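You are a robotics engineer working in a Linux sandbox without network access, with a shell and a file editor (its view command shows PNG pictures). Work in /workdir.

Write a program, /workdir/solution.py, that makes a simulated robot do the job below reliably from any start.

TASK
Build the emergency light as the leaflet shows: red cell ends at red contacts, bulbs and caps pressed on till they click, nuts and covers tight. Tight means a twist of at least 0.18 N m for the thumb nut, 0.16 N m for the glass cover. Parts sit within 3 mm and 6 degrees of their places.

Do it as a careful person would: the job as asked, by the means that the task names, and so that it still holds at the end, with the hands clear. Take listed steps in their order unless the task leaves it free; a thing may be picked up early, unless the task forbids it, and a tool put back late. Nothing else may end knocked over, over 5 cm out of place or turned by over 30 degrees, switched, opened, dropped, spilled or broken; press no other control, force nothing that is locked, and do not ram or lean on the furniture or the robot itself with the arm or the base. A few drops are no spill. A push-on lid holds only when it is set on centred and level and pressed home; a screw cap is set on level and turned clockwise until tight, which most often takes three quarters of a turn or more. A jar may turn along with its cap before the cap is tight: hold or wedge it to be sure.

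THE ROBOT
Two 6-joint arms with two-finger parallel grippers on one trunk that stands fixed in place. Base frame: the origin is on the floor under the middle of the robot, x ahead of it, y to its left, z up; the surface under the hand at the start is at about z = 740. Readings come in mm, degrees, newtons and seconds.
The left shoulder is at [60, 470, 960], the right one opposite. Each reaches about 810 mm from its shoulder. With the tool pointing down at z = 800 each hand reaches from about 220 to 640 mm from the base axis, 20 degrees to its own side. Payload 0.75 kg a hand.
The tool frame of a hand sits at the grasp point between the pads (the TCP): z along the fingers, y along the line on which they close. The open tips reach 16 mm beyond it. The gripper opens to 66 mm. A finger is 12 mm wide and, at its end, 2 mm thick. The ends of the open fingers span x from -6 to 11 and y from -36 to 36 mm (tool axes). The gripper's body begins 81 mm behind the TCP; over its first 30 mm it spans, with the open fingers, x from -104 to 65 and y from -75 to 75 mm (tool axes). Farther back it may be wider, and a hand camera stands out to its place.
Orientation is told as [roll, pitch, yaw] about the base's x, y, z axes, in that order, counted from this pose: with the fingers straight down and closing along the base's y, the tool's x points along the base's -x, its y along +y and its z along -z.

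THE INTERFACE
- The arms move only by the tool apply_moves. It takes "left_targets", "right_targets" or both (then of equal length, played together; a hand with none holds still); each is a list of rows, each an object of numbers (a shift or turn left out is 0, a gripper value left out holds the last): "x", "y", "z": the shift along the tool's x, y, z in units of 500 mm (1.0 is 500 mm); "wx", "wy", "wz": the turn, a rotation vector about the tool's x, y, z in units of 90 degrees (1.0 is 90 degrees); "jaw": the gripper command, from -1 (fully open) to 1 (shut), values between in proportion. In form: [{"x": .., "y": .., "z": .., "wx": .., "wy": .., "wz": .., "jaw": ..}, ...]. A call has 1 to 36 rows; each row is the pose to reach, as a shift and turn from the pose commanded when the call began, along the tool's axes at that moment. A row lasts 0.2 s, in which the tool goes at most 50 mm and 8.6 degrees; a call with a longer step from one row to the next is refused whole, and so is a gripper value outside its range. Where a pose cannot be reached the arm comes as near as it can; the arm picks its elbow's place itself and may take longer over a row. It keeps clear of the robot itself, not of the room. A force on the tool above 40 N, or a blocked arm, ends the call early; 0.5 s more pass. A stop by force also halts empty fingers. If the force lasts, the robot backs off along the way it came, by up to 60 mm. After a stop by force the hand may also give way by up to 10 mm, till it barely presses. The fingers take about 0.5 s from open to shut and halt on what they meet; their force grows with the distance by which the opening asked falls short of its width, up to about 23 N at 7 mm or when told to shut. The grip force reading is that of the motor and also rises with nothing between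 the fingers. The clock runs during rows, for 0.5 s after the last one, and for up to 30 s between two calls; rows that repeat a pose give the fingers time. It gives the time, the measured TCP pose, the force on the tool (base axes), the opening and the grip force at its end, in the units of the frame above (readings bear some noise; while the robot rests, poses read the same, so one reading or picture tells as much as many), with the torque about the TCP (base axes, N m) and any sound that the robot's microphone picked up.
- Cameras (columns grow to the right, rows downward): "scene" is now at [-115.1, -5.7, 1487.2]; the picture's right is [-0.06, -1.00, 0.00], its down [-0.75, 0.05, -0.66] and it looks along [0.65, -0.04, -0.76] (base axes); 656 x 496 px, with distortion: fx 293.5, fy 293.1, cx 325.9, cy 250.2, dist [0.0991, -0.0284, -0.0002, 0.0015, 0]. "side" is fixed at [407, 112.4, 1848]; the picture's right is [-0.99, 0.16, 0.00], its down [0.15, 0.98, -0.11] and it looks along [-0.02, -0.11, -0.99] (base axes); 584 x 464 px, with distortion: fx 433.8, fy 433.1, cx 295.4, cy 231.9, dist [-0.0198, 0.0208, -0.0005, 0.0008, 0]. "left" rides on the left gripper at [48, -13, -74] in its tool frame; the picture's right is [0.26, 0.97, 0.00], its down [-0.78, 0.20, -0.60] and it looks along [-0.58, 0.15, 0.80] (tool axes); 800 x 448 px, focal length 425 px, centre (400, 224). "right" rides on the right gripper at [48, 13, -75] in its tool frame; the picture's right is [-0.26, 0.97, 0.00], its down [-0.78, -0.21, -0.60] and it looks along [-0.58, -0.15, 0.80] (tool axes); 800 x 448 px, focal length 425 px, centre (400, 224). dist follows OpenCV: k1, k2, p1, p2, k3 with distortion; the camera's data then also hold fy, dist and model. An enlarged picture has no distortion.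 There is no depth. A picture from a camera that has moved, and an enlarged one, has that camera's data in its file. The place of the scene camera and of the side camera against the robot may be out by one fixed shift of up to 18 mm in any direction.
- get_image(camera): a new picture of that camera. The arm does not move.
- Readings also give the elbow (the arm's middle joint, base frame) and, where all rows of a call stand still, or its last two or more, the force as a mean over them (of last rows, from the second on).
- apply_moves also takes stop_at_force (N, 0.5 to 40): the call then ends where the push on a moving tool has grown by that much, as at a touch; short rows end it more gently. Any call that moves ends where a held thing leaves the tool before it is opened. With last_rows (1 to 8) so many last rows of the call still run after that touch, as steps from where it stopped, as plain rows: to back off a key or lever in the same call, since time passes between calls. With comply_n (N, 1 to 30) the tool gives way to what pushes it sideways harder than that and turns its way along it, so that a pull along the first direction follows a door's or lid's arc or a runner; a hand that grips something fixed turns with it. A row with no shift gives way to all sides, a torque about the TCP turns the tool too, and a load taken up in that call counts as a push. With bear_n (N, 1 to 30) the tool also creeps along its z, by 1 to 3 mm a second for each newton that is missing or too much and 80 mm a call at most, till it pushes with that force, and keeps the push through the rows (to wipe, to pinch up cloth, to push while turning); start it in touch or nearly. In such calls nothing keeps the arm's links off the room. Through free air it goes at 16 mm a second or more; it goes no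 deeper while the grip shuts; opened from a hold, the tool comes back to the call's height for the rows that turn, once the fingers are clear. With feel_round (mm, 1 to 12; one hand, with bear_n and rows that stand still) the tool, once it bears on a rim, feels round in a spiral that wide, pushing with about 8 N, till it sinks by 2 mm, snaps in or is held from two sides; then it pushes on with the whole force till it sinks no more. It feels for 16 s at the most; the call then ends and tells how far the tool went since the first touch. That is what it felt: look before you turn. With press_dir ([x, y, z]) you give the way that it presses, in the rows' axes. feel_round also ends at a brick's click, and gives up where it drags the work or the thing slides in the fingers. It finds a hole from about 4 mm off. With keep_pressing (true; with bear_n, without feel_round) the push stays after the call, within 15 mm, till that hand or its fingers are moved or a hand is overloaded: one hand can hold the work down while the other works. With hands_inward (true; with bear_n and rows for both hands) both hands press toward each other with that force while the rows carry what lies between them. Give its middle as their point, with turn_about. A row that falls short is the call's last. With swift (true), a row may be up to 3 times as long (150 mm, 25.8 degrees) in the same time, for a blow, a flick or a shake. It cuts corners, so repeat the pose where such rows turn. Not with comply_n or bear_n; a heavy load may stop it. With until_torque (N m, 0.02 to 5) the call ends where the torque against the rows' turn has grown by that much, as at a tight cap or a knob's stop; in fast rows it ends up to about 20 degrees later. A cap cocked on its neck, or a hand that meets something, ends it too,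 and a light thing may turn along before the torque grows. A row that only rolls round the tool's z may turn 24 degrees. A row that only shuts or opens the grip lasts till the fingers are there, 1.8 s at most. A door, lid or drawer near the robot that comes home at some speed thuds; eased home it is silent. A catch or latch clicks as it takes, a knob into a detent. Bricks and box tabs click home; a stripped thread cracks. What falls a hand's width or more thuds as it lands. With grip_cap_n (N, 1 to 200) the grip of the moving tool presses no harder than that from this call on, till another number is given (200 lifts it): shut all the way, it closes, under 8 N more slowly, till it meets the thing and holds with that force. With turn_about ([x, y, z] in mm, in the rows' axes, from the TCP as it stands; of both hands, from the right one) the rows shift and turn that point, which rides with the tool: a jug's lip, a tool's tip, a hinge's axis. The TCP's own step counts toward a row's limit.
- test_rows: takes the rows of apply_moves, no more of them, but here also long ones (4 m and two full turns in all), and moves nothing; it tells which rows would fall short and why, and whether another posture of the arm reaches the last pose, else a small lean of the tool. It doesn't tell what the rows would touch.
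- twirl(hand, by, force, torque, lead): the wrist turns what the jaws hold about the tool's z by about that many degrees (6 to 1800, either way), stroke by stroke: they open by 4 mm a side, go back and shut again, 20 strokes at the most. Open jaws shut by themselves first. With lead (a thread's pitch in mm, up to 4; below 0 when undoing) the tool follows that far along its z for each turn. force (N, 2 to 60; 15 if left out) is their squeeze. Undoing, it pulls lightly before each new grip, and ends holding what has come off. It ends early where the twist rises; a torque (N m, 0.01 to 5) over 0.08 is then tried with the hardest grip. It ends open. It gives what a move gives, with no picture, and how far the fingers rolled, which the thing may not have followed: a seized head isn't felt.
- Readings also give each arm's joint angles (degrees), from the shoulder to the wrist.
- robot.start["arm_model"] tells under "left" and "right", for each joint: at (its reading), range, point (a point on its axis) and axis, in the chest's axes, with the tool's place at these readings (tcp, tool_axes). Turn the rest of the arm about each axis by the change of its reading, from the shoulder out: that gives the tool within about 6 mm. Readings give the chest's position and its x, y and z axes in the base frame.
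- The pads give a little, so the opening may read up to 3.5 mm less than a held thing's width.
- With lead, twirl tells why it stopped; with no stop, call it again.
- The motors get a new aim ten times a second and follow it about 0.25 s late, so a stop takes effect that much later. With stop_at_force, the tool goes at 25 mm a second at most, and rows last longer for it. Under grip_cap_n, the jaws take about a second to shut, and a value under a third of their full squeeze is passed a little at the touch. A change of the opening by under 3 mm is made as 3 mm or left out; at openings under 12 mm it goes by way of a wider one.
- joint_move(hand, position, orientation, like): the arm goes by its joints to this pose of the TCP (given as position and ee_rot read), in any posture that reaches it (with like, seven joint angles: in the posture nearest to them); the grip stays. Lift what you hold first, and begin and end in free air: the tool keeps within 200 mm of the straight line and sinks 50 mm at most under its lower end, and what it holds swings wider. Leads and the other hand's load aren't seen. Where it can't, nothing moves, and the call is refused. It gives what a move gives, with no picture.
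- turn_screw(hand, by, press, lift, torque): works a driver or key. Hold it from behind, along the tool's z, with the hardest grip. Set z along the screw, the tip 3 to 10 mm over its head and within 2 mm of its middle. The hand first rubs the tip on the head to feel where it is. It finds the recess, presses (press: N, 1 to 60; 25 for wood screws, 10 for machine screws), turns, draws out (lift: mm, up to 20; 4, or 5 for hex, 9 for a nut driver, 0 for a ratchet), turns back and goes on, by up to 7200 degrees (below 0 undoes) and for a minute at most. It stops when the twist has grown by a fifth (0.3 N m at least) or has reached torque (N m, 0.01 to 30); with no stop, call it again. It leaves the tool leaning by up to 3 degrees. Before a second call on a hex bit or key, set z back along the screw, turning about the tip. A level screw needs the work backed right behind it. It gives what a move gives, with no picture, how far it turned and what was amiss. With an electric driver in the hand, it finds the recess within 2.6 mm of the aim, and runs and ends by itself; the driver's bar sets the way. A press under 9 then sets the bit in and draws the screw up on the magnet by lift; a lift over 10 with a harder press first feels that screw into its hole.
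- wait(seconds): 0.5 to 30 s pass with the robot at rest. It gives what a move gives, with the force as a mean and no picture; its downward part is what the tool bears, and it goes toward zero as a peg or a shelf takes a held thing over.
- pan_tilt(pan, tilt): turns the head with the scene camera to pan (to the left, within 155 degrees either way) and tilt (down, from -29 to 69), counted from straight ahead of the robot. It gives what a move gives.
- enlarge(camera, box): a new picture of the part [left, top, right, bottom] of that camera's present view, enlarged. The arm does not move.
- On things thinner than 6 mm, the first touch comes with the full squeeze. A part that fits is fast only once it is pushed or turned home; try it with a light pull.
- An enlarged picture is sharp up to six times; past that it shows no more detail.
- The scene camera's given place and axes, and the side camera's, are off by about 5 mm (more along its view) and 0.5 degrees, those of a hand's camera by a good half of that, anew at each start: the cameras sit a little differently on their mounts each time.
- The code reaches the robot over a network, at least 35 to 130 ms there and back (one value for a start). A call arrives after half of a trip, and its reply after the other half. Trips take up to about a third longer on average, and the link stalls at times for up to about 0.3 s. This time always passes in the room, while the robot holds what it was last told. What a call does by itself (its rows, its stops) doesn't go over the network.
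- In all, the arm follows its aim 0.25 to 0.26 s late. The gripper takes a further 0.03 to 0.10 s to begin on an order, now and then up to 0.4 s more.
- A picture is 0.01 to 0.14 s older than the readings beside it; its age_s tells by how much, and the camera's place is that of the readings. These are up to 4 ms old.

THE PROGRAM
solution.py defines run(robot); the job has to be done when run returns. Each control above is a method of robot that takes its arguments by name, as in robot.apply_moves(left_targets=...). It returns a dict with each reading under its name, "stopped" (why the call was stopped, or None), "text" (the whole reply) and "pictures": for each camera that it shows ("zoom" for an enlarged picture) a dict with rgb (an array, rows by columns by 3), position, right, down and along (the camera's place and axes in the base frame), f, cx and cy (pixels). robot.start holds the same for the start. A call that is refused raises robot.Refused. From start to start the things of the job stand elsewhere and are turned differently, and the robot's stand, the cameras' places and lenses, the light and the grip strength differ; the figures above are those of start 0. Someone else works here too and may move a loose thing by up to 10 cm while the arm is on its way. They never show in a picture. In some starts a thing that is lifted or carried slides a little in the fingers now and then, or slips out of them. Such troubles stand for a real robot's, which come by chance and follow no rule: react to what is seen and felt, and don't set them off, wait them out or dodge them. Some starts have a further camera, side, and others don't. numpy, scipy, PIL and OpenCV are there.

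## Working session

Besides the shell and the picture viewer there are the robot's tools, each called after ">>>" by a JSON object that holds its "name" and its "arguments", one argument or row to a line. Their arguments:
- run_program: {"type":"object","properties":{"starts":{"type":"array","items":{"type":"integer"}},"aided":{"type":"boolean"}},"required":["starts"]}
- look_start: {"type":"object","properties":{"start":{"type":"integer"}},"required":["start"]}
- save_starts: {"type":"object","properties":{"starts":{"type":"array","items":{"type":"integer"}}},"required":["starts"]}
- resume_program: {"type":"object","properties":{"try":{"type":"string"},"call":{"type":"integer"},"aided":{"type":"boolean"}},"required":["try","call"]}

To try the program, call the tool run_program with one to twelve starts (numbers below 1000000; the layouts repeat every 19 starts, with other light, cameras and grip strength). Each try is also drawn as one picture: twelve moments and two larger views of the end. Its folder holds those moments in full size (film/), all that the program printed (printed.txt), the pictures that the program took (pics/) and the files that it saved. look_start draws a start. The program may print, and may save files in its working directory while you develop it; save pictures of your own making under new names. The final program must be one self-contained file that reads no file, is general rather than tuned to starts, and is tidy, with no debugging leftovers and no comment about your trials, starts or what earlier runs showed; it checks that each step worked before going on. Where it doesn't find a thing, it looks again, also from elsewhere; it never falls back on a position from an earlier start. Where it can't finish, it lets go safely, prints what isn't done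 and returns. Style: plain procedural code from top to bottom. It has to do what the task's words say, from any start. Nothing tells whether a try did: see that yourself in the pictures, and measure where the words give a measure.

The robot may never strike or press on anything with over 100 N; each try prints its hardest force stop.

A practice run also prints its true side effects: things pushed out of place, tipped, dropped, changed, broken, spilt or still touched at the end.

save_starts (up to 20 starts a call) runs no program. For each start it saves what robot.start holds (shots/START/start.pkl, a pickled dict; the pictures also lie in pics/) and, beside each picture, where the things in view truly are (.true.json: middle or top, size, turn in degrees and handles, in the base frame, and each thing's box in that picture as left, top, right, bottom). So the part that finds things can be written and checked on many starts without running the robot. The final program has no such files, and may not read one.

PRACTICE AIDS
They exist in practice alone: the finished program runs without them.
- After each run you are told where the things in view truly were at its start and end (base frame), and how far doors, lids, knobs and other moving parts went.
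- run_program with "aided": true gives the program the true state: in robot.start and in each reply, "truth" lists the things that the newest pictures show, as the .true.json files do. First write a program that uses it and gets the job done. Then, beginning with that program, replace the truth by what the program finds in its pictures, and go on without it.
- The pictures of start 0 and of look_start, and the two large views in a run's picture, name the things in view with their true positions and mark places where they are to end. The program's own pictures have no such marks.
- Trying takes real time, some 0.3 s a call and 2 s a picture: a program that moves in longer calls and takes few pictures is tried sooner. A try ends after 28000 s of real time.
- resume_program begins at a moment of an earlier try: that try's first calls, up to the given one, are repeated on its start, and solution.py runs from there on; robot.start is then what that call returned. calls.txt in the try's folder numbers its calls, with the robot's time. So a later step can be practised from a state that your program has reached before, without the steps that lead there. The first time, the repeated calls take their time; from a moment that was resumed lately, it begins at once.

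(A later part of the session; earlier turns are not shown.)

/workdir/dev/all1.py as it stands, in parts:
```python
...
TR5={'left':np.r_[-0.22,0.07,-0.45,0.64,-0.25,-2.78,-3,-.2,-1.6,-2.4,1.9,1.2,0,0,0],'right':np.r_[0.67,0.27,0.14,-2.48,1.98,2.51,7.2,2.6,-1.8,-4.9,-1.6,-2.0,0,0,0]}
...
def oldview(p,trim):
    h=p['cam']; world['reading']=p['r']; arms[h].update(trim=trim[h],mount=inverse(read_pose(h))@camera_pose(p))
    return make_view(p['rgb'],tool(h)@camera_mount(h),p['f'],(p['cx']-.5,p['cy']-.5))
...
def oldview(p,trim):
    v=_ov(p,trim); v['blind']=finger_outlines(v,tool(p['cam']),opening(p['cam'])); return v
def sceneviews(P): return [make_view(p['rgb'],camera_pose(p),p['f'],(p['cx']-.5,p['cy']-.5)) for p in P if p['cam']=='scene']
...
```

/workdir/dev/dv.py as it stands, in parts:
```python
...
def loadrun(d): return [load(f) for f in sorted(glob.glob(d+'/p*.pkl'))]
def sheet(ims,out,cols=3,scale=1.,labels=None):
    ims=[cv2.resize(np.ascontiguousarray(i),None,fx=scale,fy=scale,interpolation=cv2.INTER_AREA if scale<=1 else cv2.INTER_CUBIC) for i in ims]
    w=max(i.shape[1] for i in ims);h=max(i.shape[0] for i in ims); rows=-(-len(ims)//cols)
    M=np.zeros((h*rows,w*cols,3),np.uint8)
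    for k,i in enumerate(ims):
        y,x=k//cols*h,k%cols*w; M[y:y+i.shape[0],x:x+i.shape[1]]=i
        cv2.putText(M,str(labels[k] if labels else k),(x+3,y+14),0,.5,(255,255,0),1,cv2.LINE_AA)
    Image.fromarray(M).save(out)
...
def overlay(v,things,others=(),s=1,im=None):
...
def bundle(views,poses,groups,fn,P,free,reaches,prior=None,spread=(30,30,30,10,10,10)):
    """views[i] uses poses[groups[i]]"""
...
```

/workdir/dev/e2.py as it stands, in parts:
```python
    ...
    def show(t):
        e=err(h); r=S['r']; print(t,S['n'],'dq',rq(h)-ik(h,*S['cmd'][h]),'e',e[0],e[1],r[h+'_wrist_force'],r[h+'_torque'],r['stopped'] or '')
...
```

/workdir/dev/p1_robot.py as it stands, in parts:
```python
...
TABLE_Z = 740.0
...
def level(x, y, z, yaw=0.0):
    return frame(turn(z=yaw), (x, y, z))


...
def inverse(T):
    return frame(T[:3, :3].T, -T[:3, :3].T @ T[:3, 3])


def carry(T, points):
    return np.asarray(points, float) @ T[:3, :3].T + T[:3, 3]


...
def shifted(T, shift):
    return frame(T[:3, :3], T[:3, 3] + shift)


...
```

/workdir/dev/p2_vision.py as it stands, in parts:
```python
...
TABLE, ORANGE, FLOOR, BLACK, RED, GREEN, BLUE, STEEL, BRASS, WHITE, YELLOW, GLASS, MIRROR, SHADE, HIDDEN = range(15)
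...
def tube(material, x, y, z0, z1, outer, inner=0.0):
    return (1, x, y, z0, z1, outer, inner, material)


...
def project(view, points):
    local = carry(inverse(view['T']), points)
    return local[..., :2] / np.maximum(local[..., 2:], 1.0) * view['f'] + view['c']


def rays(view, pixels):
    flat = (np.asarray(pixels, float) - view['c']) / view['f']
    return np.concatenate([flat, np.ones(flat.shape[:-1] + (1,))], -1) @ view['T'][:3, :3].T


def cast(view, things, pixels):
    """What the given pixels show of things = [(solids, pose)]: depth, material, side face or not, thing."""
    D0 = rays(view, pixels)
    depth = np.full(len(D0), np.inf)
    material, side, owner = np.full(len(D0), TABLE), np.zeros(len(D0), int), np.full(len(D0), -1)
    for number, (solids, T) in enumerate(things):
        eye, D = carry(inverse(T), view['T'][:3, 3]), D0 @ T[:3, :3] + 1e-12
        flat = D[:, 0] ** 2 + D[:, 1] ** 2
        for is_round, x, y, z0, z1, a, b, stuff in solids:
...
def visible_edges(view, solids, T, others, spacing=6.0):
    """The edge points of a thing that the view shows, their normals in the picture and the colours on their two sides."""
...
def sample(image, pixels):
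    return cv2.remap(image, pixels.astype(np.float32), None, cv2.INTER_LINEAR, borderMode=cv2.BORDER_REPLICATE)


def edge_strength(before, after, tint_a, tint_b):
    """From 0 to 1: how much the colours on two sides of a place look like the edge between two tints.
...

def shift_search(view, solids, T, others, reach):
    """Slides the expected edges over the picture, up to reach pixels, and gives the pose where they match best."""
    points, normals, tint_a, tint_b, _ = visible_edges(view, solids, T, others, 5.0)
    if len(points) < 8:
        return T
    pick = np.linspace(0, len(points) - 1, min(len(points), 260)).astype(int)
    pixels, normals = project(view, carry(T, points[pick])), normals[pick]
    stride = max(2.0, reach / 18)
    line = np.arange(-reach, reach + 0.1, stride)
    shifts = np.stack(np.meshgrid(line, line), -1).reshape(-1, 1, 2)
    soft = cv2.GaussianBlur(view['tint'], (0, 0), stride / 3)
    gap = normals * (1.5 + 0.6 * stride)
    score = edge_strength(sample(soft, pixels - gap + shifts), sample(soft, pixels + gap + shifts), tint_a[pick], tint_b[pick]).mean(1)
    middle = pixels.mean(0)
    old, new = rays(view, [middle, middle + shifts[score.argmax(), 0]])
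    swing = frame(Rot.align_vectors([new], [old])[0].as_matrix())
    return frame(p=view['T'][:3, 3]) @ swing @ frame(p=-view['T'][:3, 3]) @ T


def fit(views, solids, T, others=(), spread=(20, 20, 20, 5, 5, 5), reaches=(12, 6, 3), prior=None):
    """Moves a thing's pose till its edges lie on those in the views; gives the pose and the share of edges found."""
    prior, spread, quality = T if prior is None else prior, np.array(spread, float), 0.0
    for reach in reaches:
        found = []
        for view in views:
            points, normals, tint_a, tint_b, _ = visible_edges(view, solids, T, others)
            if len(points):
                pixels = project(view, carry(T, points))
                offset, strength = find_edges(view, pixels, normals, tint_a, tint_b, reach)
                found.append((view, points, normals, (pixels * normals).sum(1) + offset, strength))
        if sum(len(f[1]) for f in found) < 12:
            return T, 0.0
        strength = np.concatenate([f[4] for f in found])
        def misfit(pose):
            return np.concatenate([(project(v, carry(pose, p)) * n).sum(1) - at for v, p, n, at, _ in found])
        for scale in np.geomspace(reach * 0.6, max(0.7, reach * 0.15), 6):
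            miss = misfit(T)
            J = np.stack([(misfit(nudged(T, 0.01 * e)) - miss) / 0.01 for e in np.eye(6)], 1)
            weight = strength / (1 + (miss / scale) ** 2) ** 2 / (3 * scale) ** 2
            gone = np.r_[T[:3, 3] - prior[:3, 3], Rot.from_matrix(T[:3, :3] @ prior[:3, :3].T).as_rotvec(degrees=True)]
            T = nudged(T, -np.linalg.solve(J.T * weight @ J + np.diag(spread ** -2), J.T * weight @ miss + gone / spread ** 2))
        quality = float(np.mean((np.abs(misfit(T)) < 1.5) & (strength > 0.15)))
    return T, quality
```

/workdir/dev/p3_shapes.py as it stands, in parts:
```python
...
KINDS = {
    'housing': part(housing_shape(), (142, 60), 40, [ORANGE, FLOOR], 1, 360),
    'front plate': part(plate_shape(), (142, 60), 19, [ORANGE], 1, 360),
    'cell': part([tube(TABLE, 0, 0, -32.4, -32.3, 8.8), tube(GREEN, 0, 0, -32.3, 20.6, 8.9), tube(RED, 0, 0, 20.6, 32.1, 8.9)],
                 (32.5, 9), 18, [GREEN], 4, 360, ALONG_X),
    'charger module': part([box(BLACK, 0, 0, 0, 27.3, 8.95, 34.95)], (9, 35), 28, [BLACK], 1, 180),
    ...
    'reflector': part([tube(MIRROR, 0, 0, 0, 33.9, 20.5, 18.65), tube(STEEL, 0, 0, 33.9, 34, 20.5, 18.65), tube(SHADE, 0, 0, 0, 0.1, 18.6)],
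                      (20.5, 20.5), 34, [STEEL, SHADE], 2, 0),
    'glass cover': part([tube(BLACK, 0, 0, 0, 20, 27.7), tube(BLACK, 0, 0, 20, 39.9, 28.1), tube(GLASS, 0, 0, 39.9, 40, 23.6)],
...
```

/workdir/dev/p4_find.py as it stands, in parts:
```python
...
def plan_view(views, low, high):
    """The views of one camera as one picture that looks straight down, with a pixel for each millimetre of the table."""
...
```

View /workdir/v/a.png

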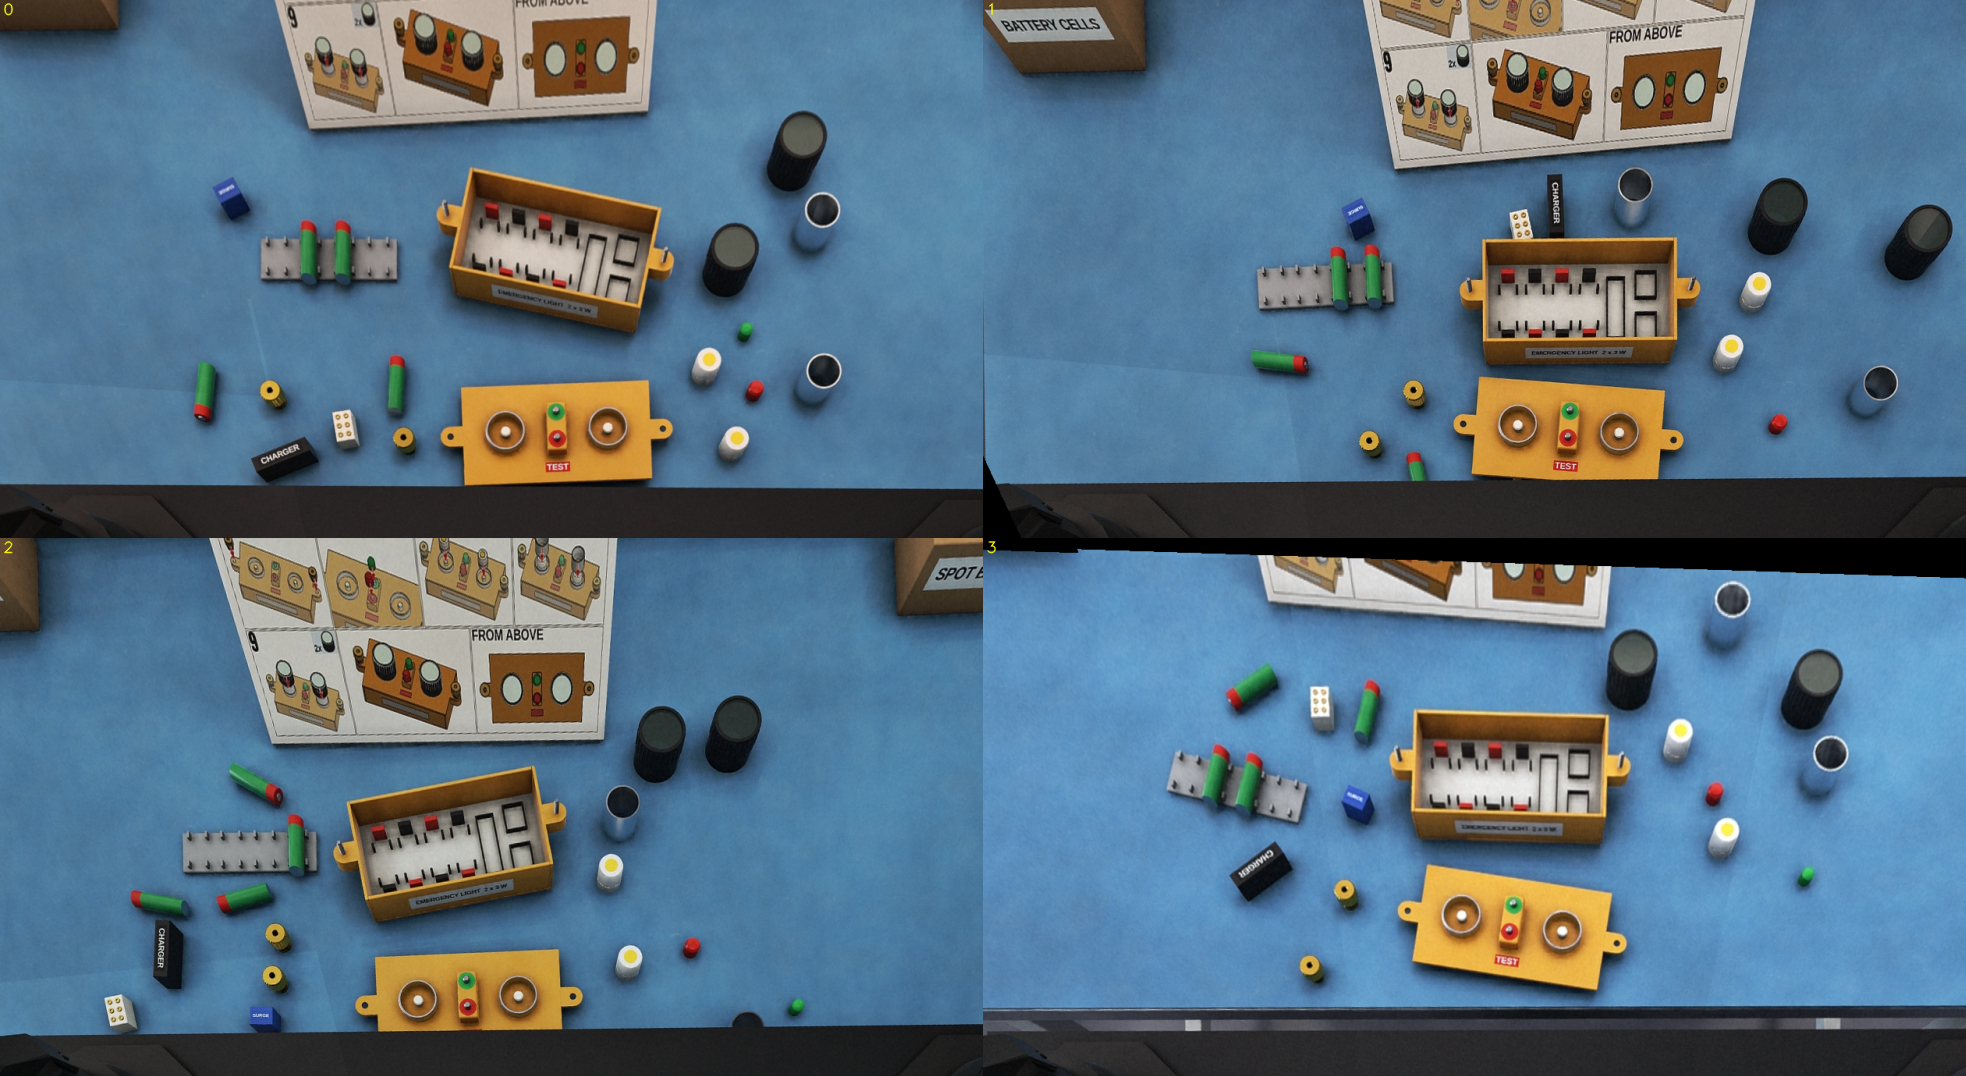

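```bash
cd /workdir && python - <<'E'
s=open('dev/p2_vision.py').read()
a=s.index('def shift_search('); b=s.index('def fit(')
s=s[:a]+'''def shift_search(view, solids, T, others, reach, stride, most=200):
    """Slides the expected edges over the picture, up to reach pixels; gives the best match and the pose for it."""
    points, normals, tint_a, tint_b, _ = visible_edges(view, solids, T, others, 4.0)
    if len(points) < 8:
        return 0.0, T
    pick = np.linspace(0, len(points) - 1, min(len(points), most)).astype(int)
    pixels, gap = project(view, carry(T, points[pick])), normals[pick] * (0.8 + 0.6 * stride)
    line = np.arange(-reach, reach + 0.1, stride)
    shifts = np.stack(np.meshgrid(line, line), -1).reshape(-1, 1, 2)
    before, after = sample(view['tint'], pixels - gap + shifts), sample(view['tint'], pixels + gap + shifts)
    score = edge_strength(before, after, tint_a[pick], tint_b[pick]).mean(1)
    middle = carry(T, points[pick].mean(0))
    moved = on_level(view, project(view, middle) + shifts[score.argmax(), 0], middle[2])
    return float(score.max()), shifted(T, moved - middle)


'''+s[b:]
s=s.replace('''def cast(''','''def on_level(view, pixels, z):
    """The points at height z that the pixels show."""
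    D, eye = rays(view, pixels), view['T'][:3, 3]
    return eye + D * (z - eye[2]) / np.minimum(D[..., 2:], -0.05)


def cast(''')
s=s.replace("""            points, normals, tint_a, tint_b, _ = visible_edges(view, solids, T, others)
""","""            points, normals, tint_a, tint_b, _ = visible_edges(view, solids, T, others, spacing)
""").replace("reaches=(12, 6, 3), prior=None):","reaches=(12, 6, 3), prior=None, spacing=5.0):")
open('dev/p2_vision.py','w').write(s)
s=open('dev/p3_shapes.py').read()
s=s.replace("[STEEL, SHADE], 2, 0","[STEEL, SHADE, BLACK, GLASS], 2, 0")
open('dev/p3_shapes.py','w').write(s)
E
cat >> dev/p4_find.py <<'E'


def likeness(plan, materials):
    """From 0 to 1 for each pixel: how much it looks like one of the materials."""
    best = 0
    for tint in plan['tints'][list(materials)].reshape(-1, 3):
        off = cv2.transform((plan['tint'] - tint) ** 2, np.float32([[1 / 0.4 ** 2, 1 / 0.22 ** 2, 1 / 0.22 ** 2]]))
        best = np.maximum(best, 1 / (1 + off * off / 4))
    return best * plan['seen']


def bare_table(plan):
    """The pixels that show the table top, in light or in shade."""
    off = plan['tint'] - plan['tints'][TABLE, 0]
    return plan['seen'] & (off[..., 0] > -0.75) & (off[..., 0] < 0.35) & (np.abs(off[..., 1]) < 0.2) & (np.abs(off[..., 2]) < 0.15)


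def body(thing):
    kind = KINDS[thing['kind']]
    return kind['solids'], thing['pose'] @ kind['model']


def reach_of(thing):
    return float(np.hypot(*KINDS[thing['kind']]['half'])) if KINDS[thing['kind']]['fold'] else KINDS[thing['kind']]['half'][0]


def neighbours(thing, things):
    """The shapes of the things that are near enough to hide this one or to lie behind it."""
    return [body(other) for other in things if other is not thing
            and np.linalg.norm(other['pose'][:2, 3] - thing['pose'][:2, 3]) < reach_of(other) + reach_of(thing) + 45]


def refit(views, thing, things, spread, reaches, **options):
    """Fits a thing to the views; gives its pose and the share of its edges that were found."""
    T, quality = fit(views, *body(thing), neighbours(thing, things), spread, reaches, **options)
    return T @ inverse(KINDS[thing['kind']]['model']), quality


def covered(plan, things):
    """The pixels that the things take up."""
    mask = np.zeros(plan['seen'].shape, np.uint8)
    for thing in things:
        (a, b), height = KINDS[thing['kind']]['half'], KINDS[thing['kind']]['height']
        hulls = [[(x, y, z) for x in (-a, a) for y in (-b, b) for z in (0, height)]]
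        if a > 100:
            hulls = [[(x, y, z) for x in (-c, c) for y in (-d, d) for z in (0, height)] for c, d in ((115, 60), (142, 12))]
        elif not KINDS[thing['kind']]['fold']:
            hulls = [[(a * np.cos(t), a * np.sin(t), z) for t in np.arange(0, 6.3, 0.5) for z in (0, height)]]
        for hull in hulls:
            cv2.fillConvexPoly(mask, cv2.convexHull(project(plan, carry(thing['pose'], hull)).round().astype(np.int32)), 1)
    return mask > 0


def detect(plan, name, known):
    """Candidates of one kind in a plan view, best first: patches of its colours whose edges fit its shape."""
    kind = KINDS[name]
    narrow, wide, large = min(kind['half']), max(kind['half']), max(kind['half']) > 100
    own = likeness(plan, kind['keys']) * ~cv2.dilate(covered(plan, known).astype(np.uint8), np.ones((3, 3))).astype(bool)
    density = cv2.GaussianBlur(own.astype(np.float32), (0, 0), 0.55 * narrow + 0.15 * wide)
    table = cv2.blur(bare_table(plan).astype(np.float32), (int(2.6 * wide + 30),) * 2)
    peaks = (density >= cv2.dilate(density, np.ones((int(narrow) | 1,) * 2))) & (density > 0.2) & (table > 0.12)
    rows, columns = np.nonzero(peaks)
    order = np.argsort(-(density * np.minimum(table + 0.2, 0.6))[peaks])[:3 if large else kind['count'] + 6]
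    foot = TABLE_Z + {'front plate': 12, 'cell': 2}.get(name, 0)
    found = []
    for pixel in np.c_[columns, rows][order]:
        x, y, _ = on_level(plan, pixel, foot + 0.6 * kind['height'])
        guesses = [dict(kind=name, pose=level(x, y, foot, yaw)) for yaw in np.arange(0, kind['fold'] or 1, 10 if large else 15)]
        others = neighbours(guesses[0], known)
        tries = [shift_search(plan, *body(guess), others, 12 + 0.25 * wide, 5.0 if large else 2.0, 160 if large else 70) for guess in guesses]
        fits = []
        for _, T in sorted(tries, key=lambda t: -t[0])[:4 if large else 2]:
            thing = dict(kind=name, pose=T @ inverse(kind['model']))
            thing['pose'], thing['score'] = refit([plan], thing, known, (9, 9, 3, 0.3, 0.3, 8), (8, 5, 3) if large else (4, 3), spacing=4.0 if large else 2.5)
            fits.append(thing)
        found.append(max(fits, key=lambda thing: thing['score']))
    return sorted(found, key=lambda thing: -thing['score'])
E
cat > dev/t10.py <<'E'
exec(open('dev/all1.py').read())
ORDER=['housing','front plate','glass cover','cell','charger module','bulb','mains terminal','surge module','thumb nut','green cap','red cap','reflector']
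ims=[]
for s in map(int,sys.argv[1:]):
    V=sceneviews(loadrun(f'runs/014_start{s}')); pl=plan_view(V,(170,-560),(860,700)); known=[]; t=time.time(); o=''
    for n in ORDER:
        c=detect(pl,n,known); k=0; o+=f' | {n[:9]}'
        for th in c:
            if any(np.linalg.norm(th['pose'][:2,3]-x['pose'][:2,3])<12 for x in known): continue
            if k<KINDS[n]['count'] and th['score']>.35: known.append(th); k+=1; o+=' %.2f'%th['score']
            else: o+=' (%.2f)'%th['score']; break
    print(s,'%.1fs'%(time.time()-t),o)
    im=pl['rgb'].copy()
    for th in known: im=overlay(pl,[body(th)],neighbours(th,known),im=im)
    ims.append(np.rot90(im)[150:,100:-60])
sheet(ims,'v/a.png',2,.85)
E
python dev/t10.py 0 20 40 60 80 100 120 140 160 180
```

```text
0 7.3s  | housing 0.44 (0.14) | front pla 0.61 (0.12) | glass cov 0.58 0.53 (0.25) | cell 1.00 0.96 0.94 0.85 (0.27) | charger m 0.82 (0.38) | bulb 1.00 0.97 (0.34) | mains ter 1.00 (0.22) | surge mod 1.00 | thumb nut 1.00 0.98 | green cap 0.52 | red cap 0.43 | reflector 0.43 (0.29)
20 7.2s  | housing 0.56 (0.15) | front pla 0.85 (0.11) | glass cov 0.85 0.81 (0.24) | cell 1.00 0.98 0.93 0.87 (0.25) | charger m 1.00 (0.43) | bulb 1.00 0.98 (0.29) | mains ter 0.99 (0.20) | surge mod 1.00 | thumb nut 1.00 1.00 | green cap 0.52 | red cap 0.43 | reflector 0.50 0.47 (0.19)
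40 7.0s  | housing 0.96 (0.15) | front pla 0.79 | glass cov 1.00 0.98 (0.20) | cell 0.89 0.89 0.82 0.75 (0.28) | charger m (0.33) | bulb 1.00 0.97 (0.38) | mains ter 1.00 (0.23) | surge mod 1.00 | thumb nut 0.94 0.90 | green cap 0.59 | red cap 0.48 | reflector 0.48 0.45 (0.28)
60 7.3s  | housing 0.53 (0.12) | front pla 0.82 (0.11) | glass cov 0.64 0.56 (0.22) | cell 0.98 0.96 0.94 0.55 | charger m 0.35 (0.33) | bulb 1.00 1.00 (0.40) | mains ter 0.44 (0.21) | surge mod 0.95 | thumb nut 1.00 0.98 | green cap | red cap 0.45 | reflector 0.45 (0.34)
80 7.2s  | housing 0.44 (0.16) | front pla 0.68 (0.12) | glass cov 0.63 0.55 (0.24) | cell 0.99 0.97 0.67 0.66 (0.31) | charger m 0.88 (0.82) | bulb 1.00 0.98 (0.29) | mains ter 1.00 (0.18) | surge mod 0.95 | thumb nut 1.00 0.93 | green cap 0.52 | red cap 0.43 | reflector 0.45 0.39 (0.24)
100 7.6s  | housing 0.94 (0.09) | front pla 0.74 (0.10) | glass cov 0.99 0.96 (0.24) | cell 0.96 0.95 0.95 0.84 (0.25) | charger m 1.00 (0.40) | bulb 1.00 1.00 (0.34) | mains ter 0.99 (0.17) | surge mod 0.98 | thumb nut 0.98 0.98 | green cap 0.55 | red cap 0.48 | reflector 0.46 (0.23)
120 6.5s  | housing 0.54 (0.06) | front pla 0.75 | glass cov 0.73 0.69 (0.22) | cell 0.83 0.83 0.63 0.61 | charger m 1.00 (0.36) | bulb 0.98 0.98 (0.29) | mains ter 0.95 (0.21) | surge mod 1.00 | thumb nut 0.95 0.89 | green cap 0.53 | red cap 0.48 | reflector 0.37 (0.33)
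140 7.2s  | housing 0.96 (0.09) | front pla 0.81 (0.11) | glass cov 0.96 0.92 (0.23) | cell 1.00 0.99 0.97 0.85 (0.26) | charger m 1.00 (0.48) | bulb 1.00 1.00 (0.34) | mains ter (0.19) | surge mod 0.94 | thumb nut 0.98 0.96 | green cap 0.52 | red cap 0.48 | reflector 0.47 (0.29)
160 6.3s  | housing 0.93 (0.13) | front pla 0.86 | glass cov 0.99 0.98 (0.19) | cell 0.87 0.85 0.85 0.83 | charger m (0.32) | bulb 0.97 0.92 (0.34) | mains ter 0.91 (0.23) | surge mod 0.96 | thumb nut 0.98 0.89 | green cap 0.64 | red cap 0.50 | reflector 0.45 (0.29)
180 6.4s  | housing 0.49 (0.16) | front pla 0.68 | glass cov 0.82 0.69 (0.20) | cell 0.92 0.90 0.83 0.81 | charger m 1.00 (0.39) | bulb 1.00 0.98 (0.34) | mains ter 0.94 (0.22) | surge mod 1.00 | thumb nut 0.98 0.96 | green cap 0.58 | red cap 0.42 | reflector (0.33)
```

```bash
cd /workdir && python dev/t10.py 0 40 160 180 > /dev/null
```

```text
(no output)
```

View /workdir/v/a.png

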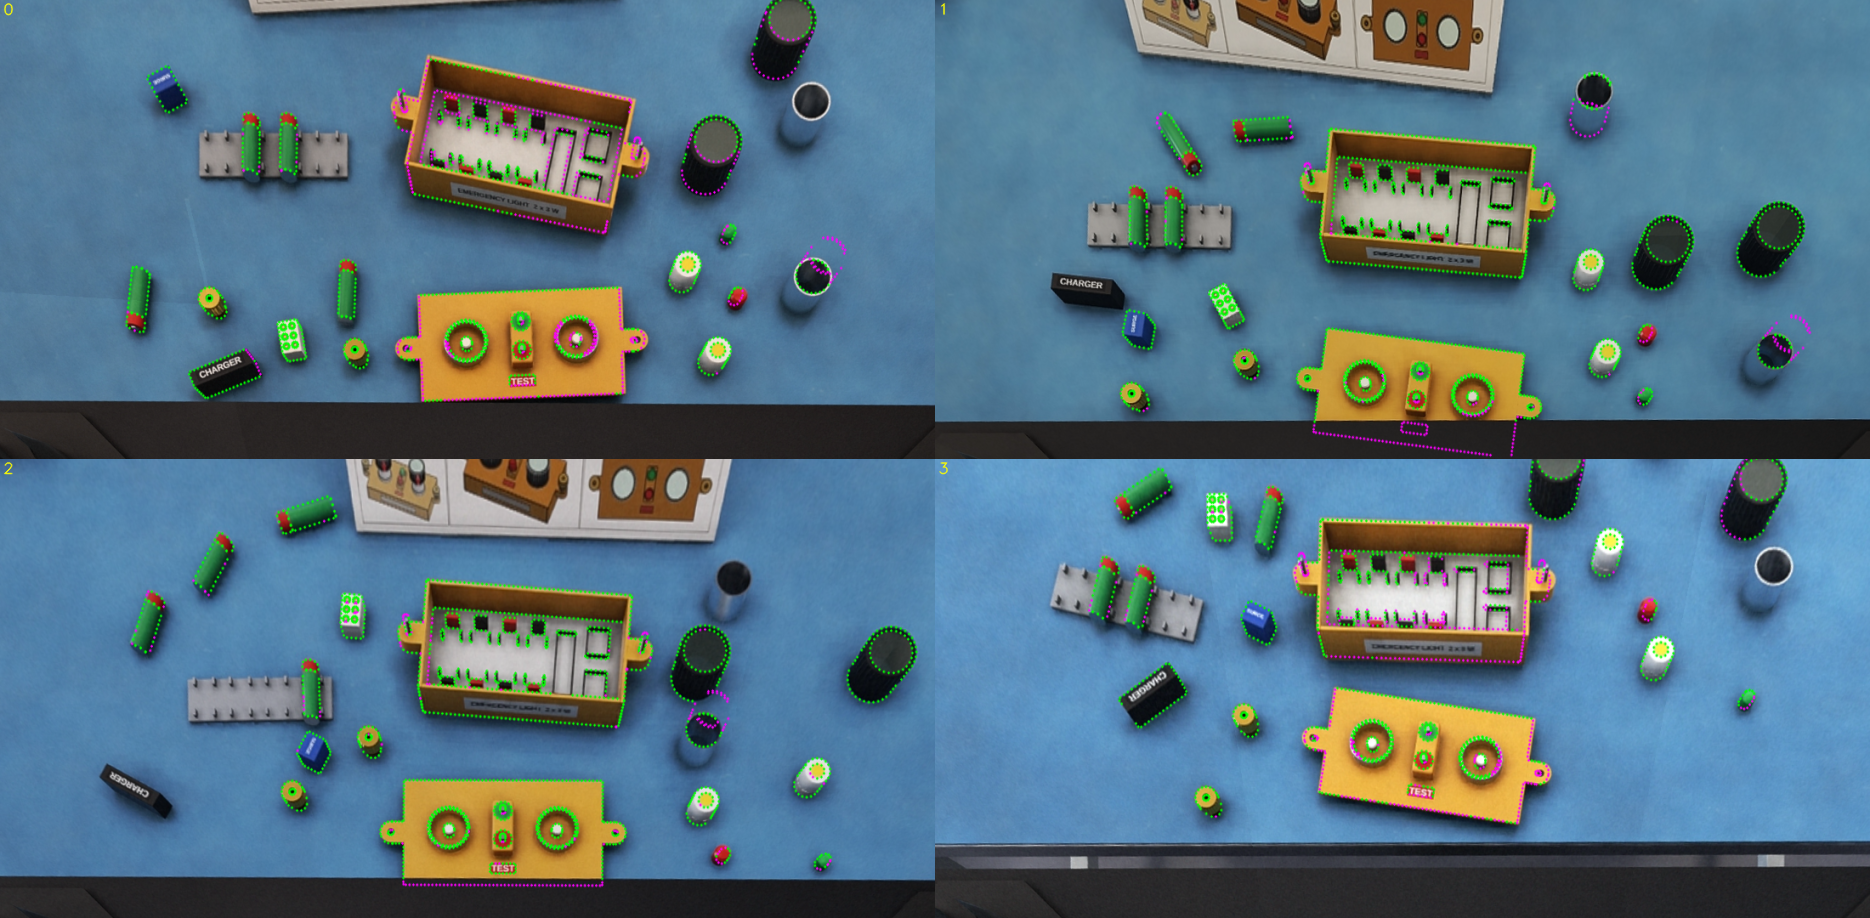

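```bash
cd /workdir && cat > dev/t11.py <<'E'
exec(open('dev/all1.py').read())
P=loadrun('runs/006_start5'); ims=[]; V=[]; poses={}
def G(P): globals().update({'_'+k:v for k,v in P.items()})
def cap(P):
    G(P); s=[tube(_col,0,0,0,_h0,_r)]; z=_h0
    for a in(22,42,60,76): s.append(tube(_col,0,0,_h0,_h0+_d*np.sin(np.radians(a)),_r*np.cos(np.radians(a))))
    return np.array(s)
P0=dict(h0=10,r=6.5,d=5,col=GREEN)
for i in range(29,53):
    v=oldview(P[i],TR5); c=v['rgb'].astype(int); m=((c[...,1]>1.5*c[...,0])&(c[...,1]>1.3*c[...,2])&(c[...,1]>50)).astype(np.uint8)
    n,l,st,ce=cv2.connectedComponentsWithStats(m)
    for k in range(1,n):
        X=on_level(v,ce[k],748)
        if st[k,4]>250 and X[1]<-190:
            T=fit([v],cap(P0),level(X[0],X[1],738),spread=(9,9,.3,.1,.1,.1),reaches=(10,6,3),spacing=2)[0]; print(i,T[:3,3],st[k,4]); poses[len(V)]=T; V.append(v)
P1,poses=bundle(V,poses,list(range(len(V))),cap,P0,['h0','r','d'],(4,3,2),spread=(5,5,.01,.01,.01,.01))
for i,v in enumerate(V):
    u=(project(v,poses[i][:3,3]+(0,0,7))*4).astype(int); im=overlay(v,[(cap(P1),poses[i])],s=4); x,y=np.clip(u-150,0,9999); ims.append(im[y:y+300,x:x+300])
sheet(ims[:12],'v/a.png',6,1.)
E
python dev/t11.py
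```

```text
Traceback (most recent call last):
  File "/workdir/dev/t11.py", line 16, in <module>
    P1,poses=bundle(V,poses,list(range(len(V))),cap,P0,['h0','r','d'],(4,3,2),spread=(5,5,.01,.01,.01,.01))
             ~~~~~~^^^^^^^^^^^^^^^^^^^^^^^^^^^^^^^^^^^^^^^^^^^^^^^^^^^^^^^^^^^^^^^^^^^^^^^^^^^^^^^^^^^^^^^^
  File "<string>", line 56, in bundle
ValueError: need at least one array to concatenate
```

View /workdir/v/a.png

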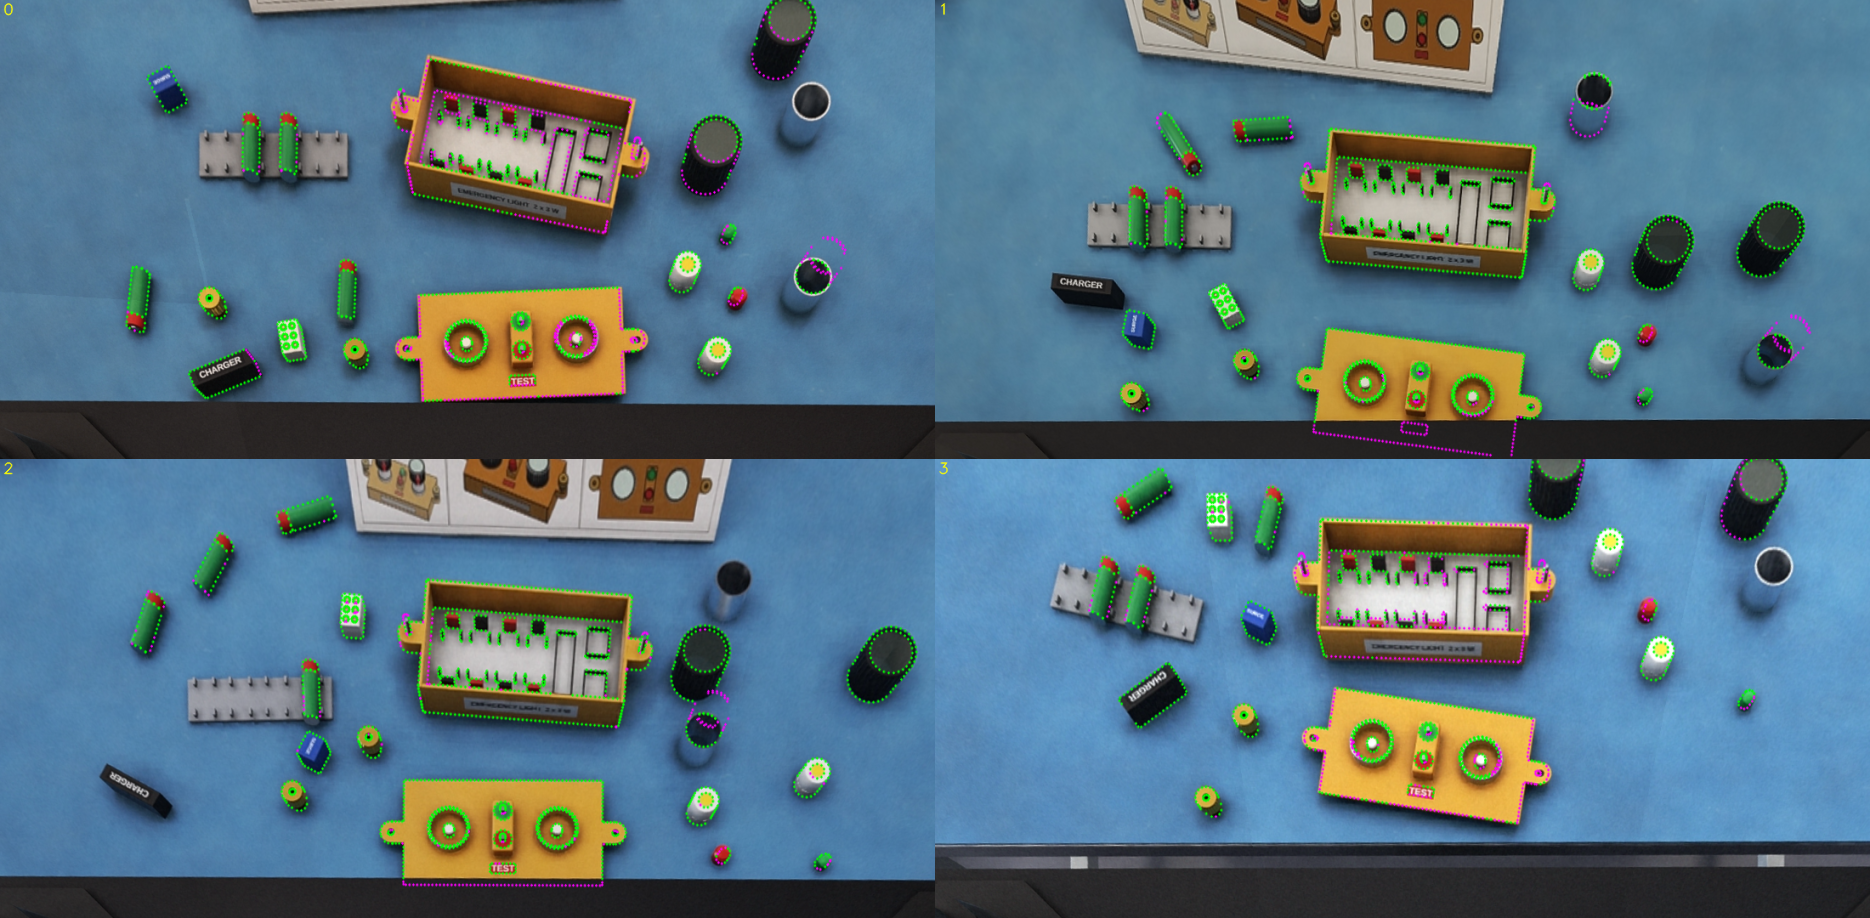

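```bash
cd /workdir && sed -i 's/st\[k,4\]>250 and X\[1\]<-190/st[k,4]>150 and X[1]<-135 and X[0]<600/; s/1.3\*c\[...,2\]/1.15*c[...,2]/' dev/t11.py && python dev/t11.py
```

```text
31 [ 373.85 -174.73  738.01] 386
32 [ 375.58 -180.8   738.  ] 1727
37 [ 365.55 -166.86  738.  ] 249
37 [ 370.6  -174.06  738.  ] 261
38 [ 366.06 -171.37  738.  ] 3725
39 [ 373.16 -169.22  738.01] 673
40 [ 373.29 -168.94  738.01] 3923
41 [ 373.57 -168.17  738.  ] 920
47 [ 373.93 -173.84  738.01] 1200
4 mad 0.488; 3 mad 0.404; 2 mad 0.320; 
h0=10.12?, r=6.93, d=4.67?
```

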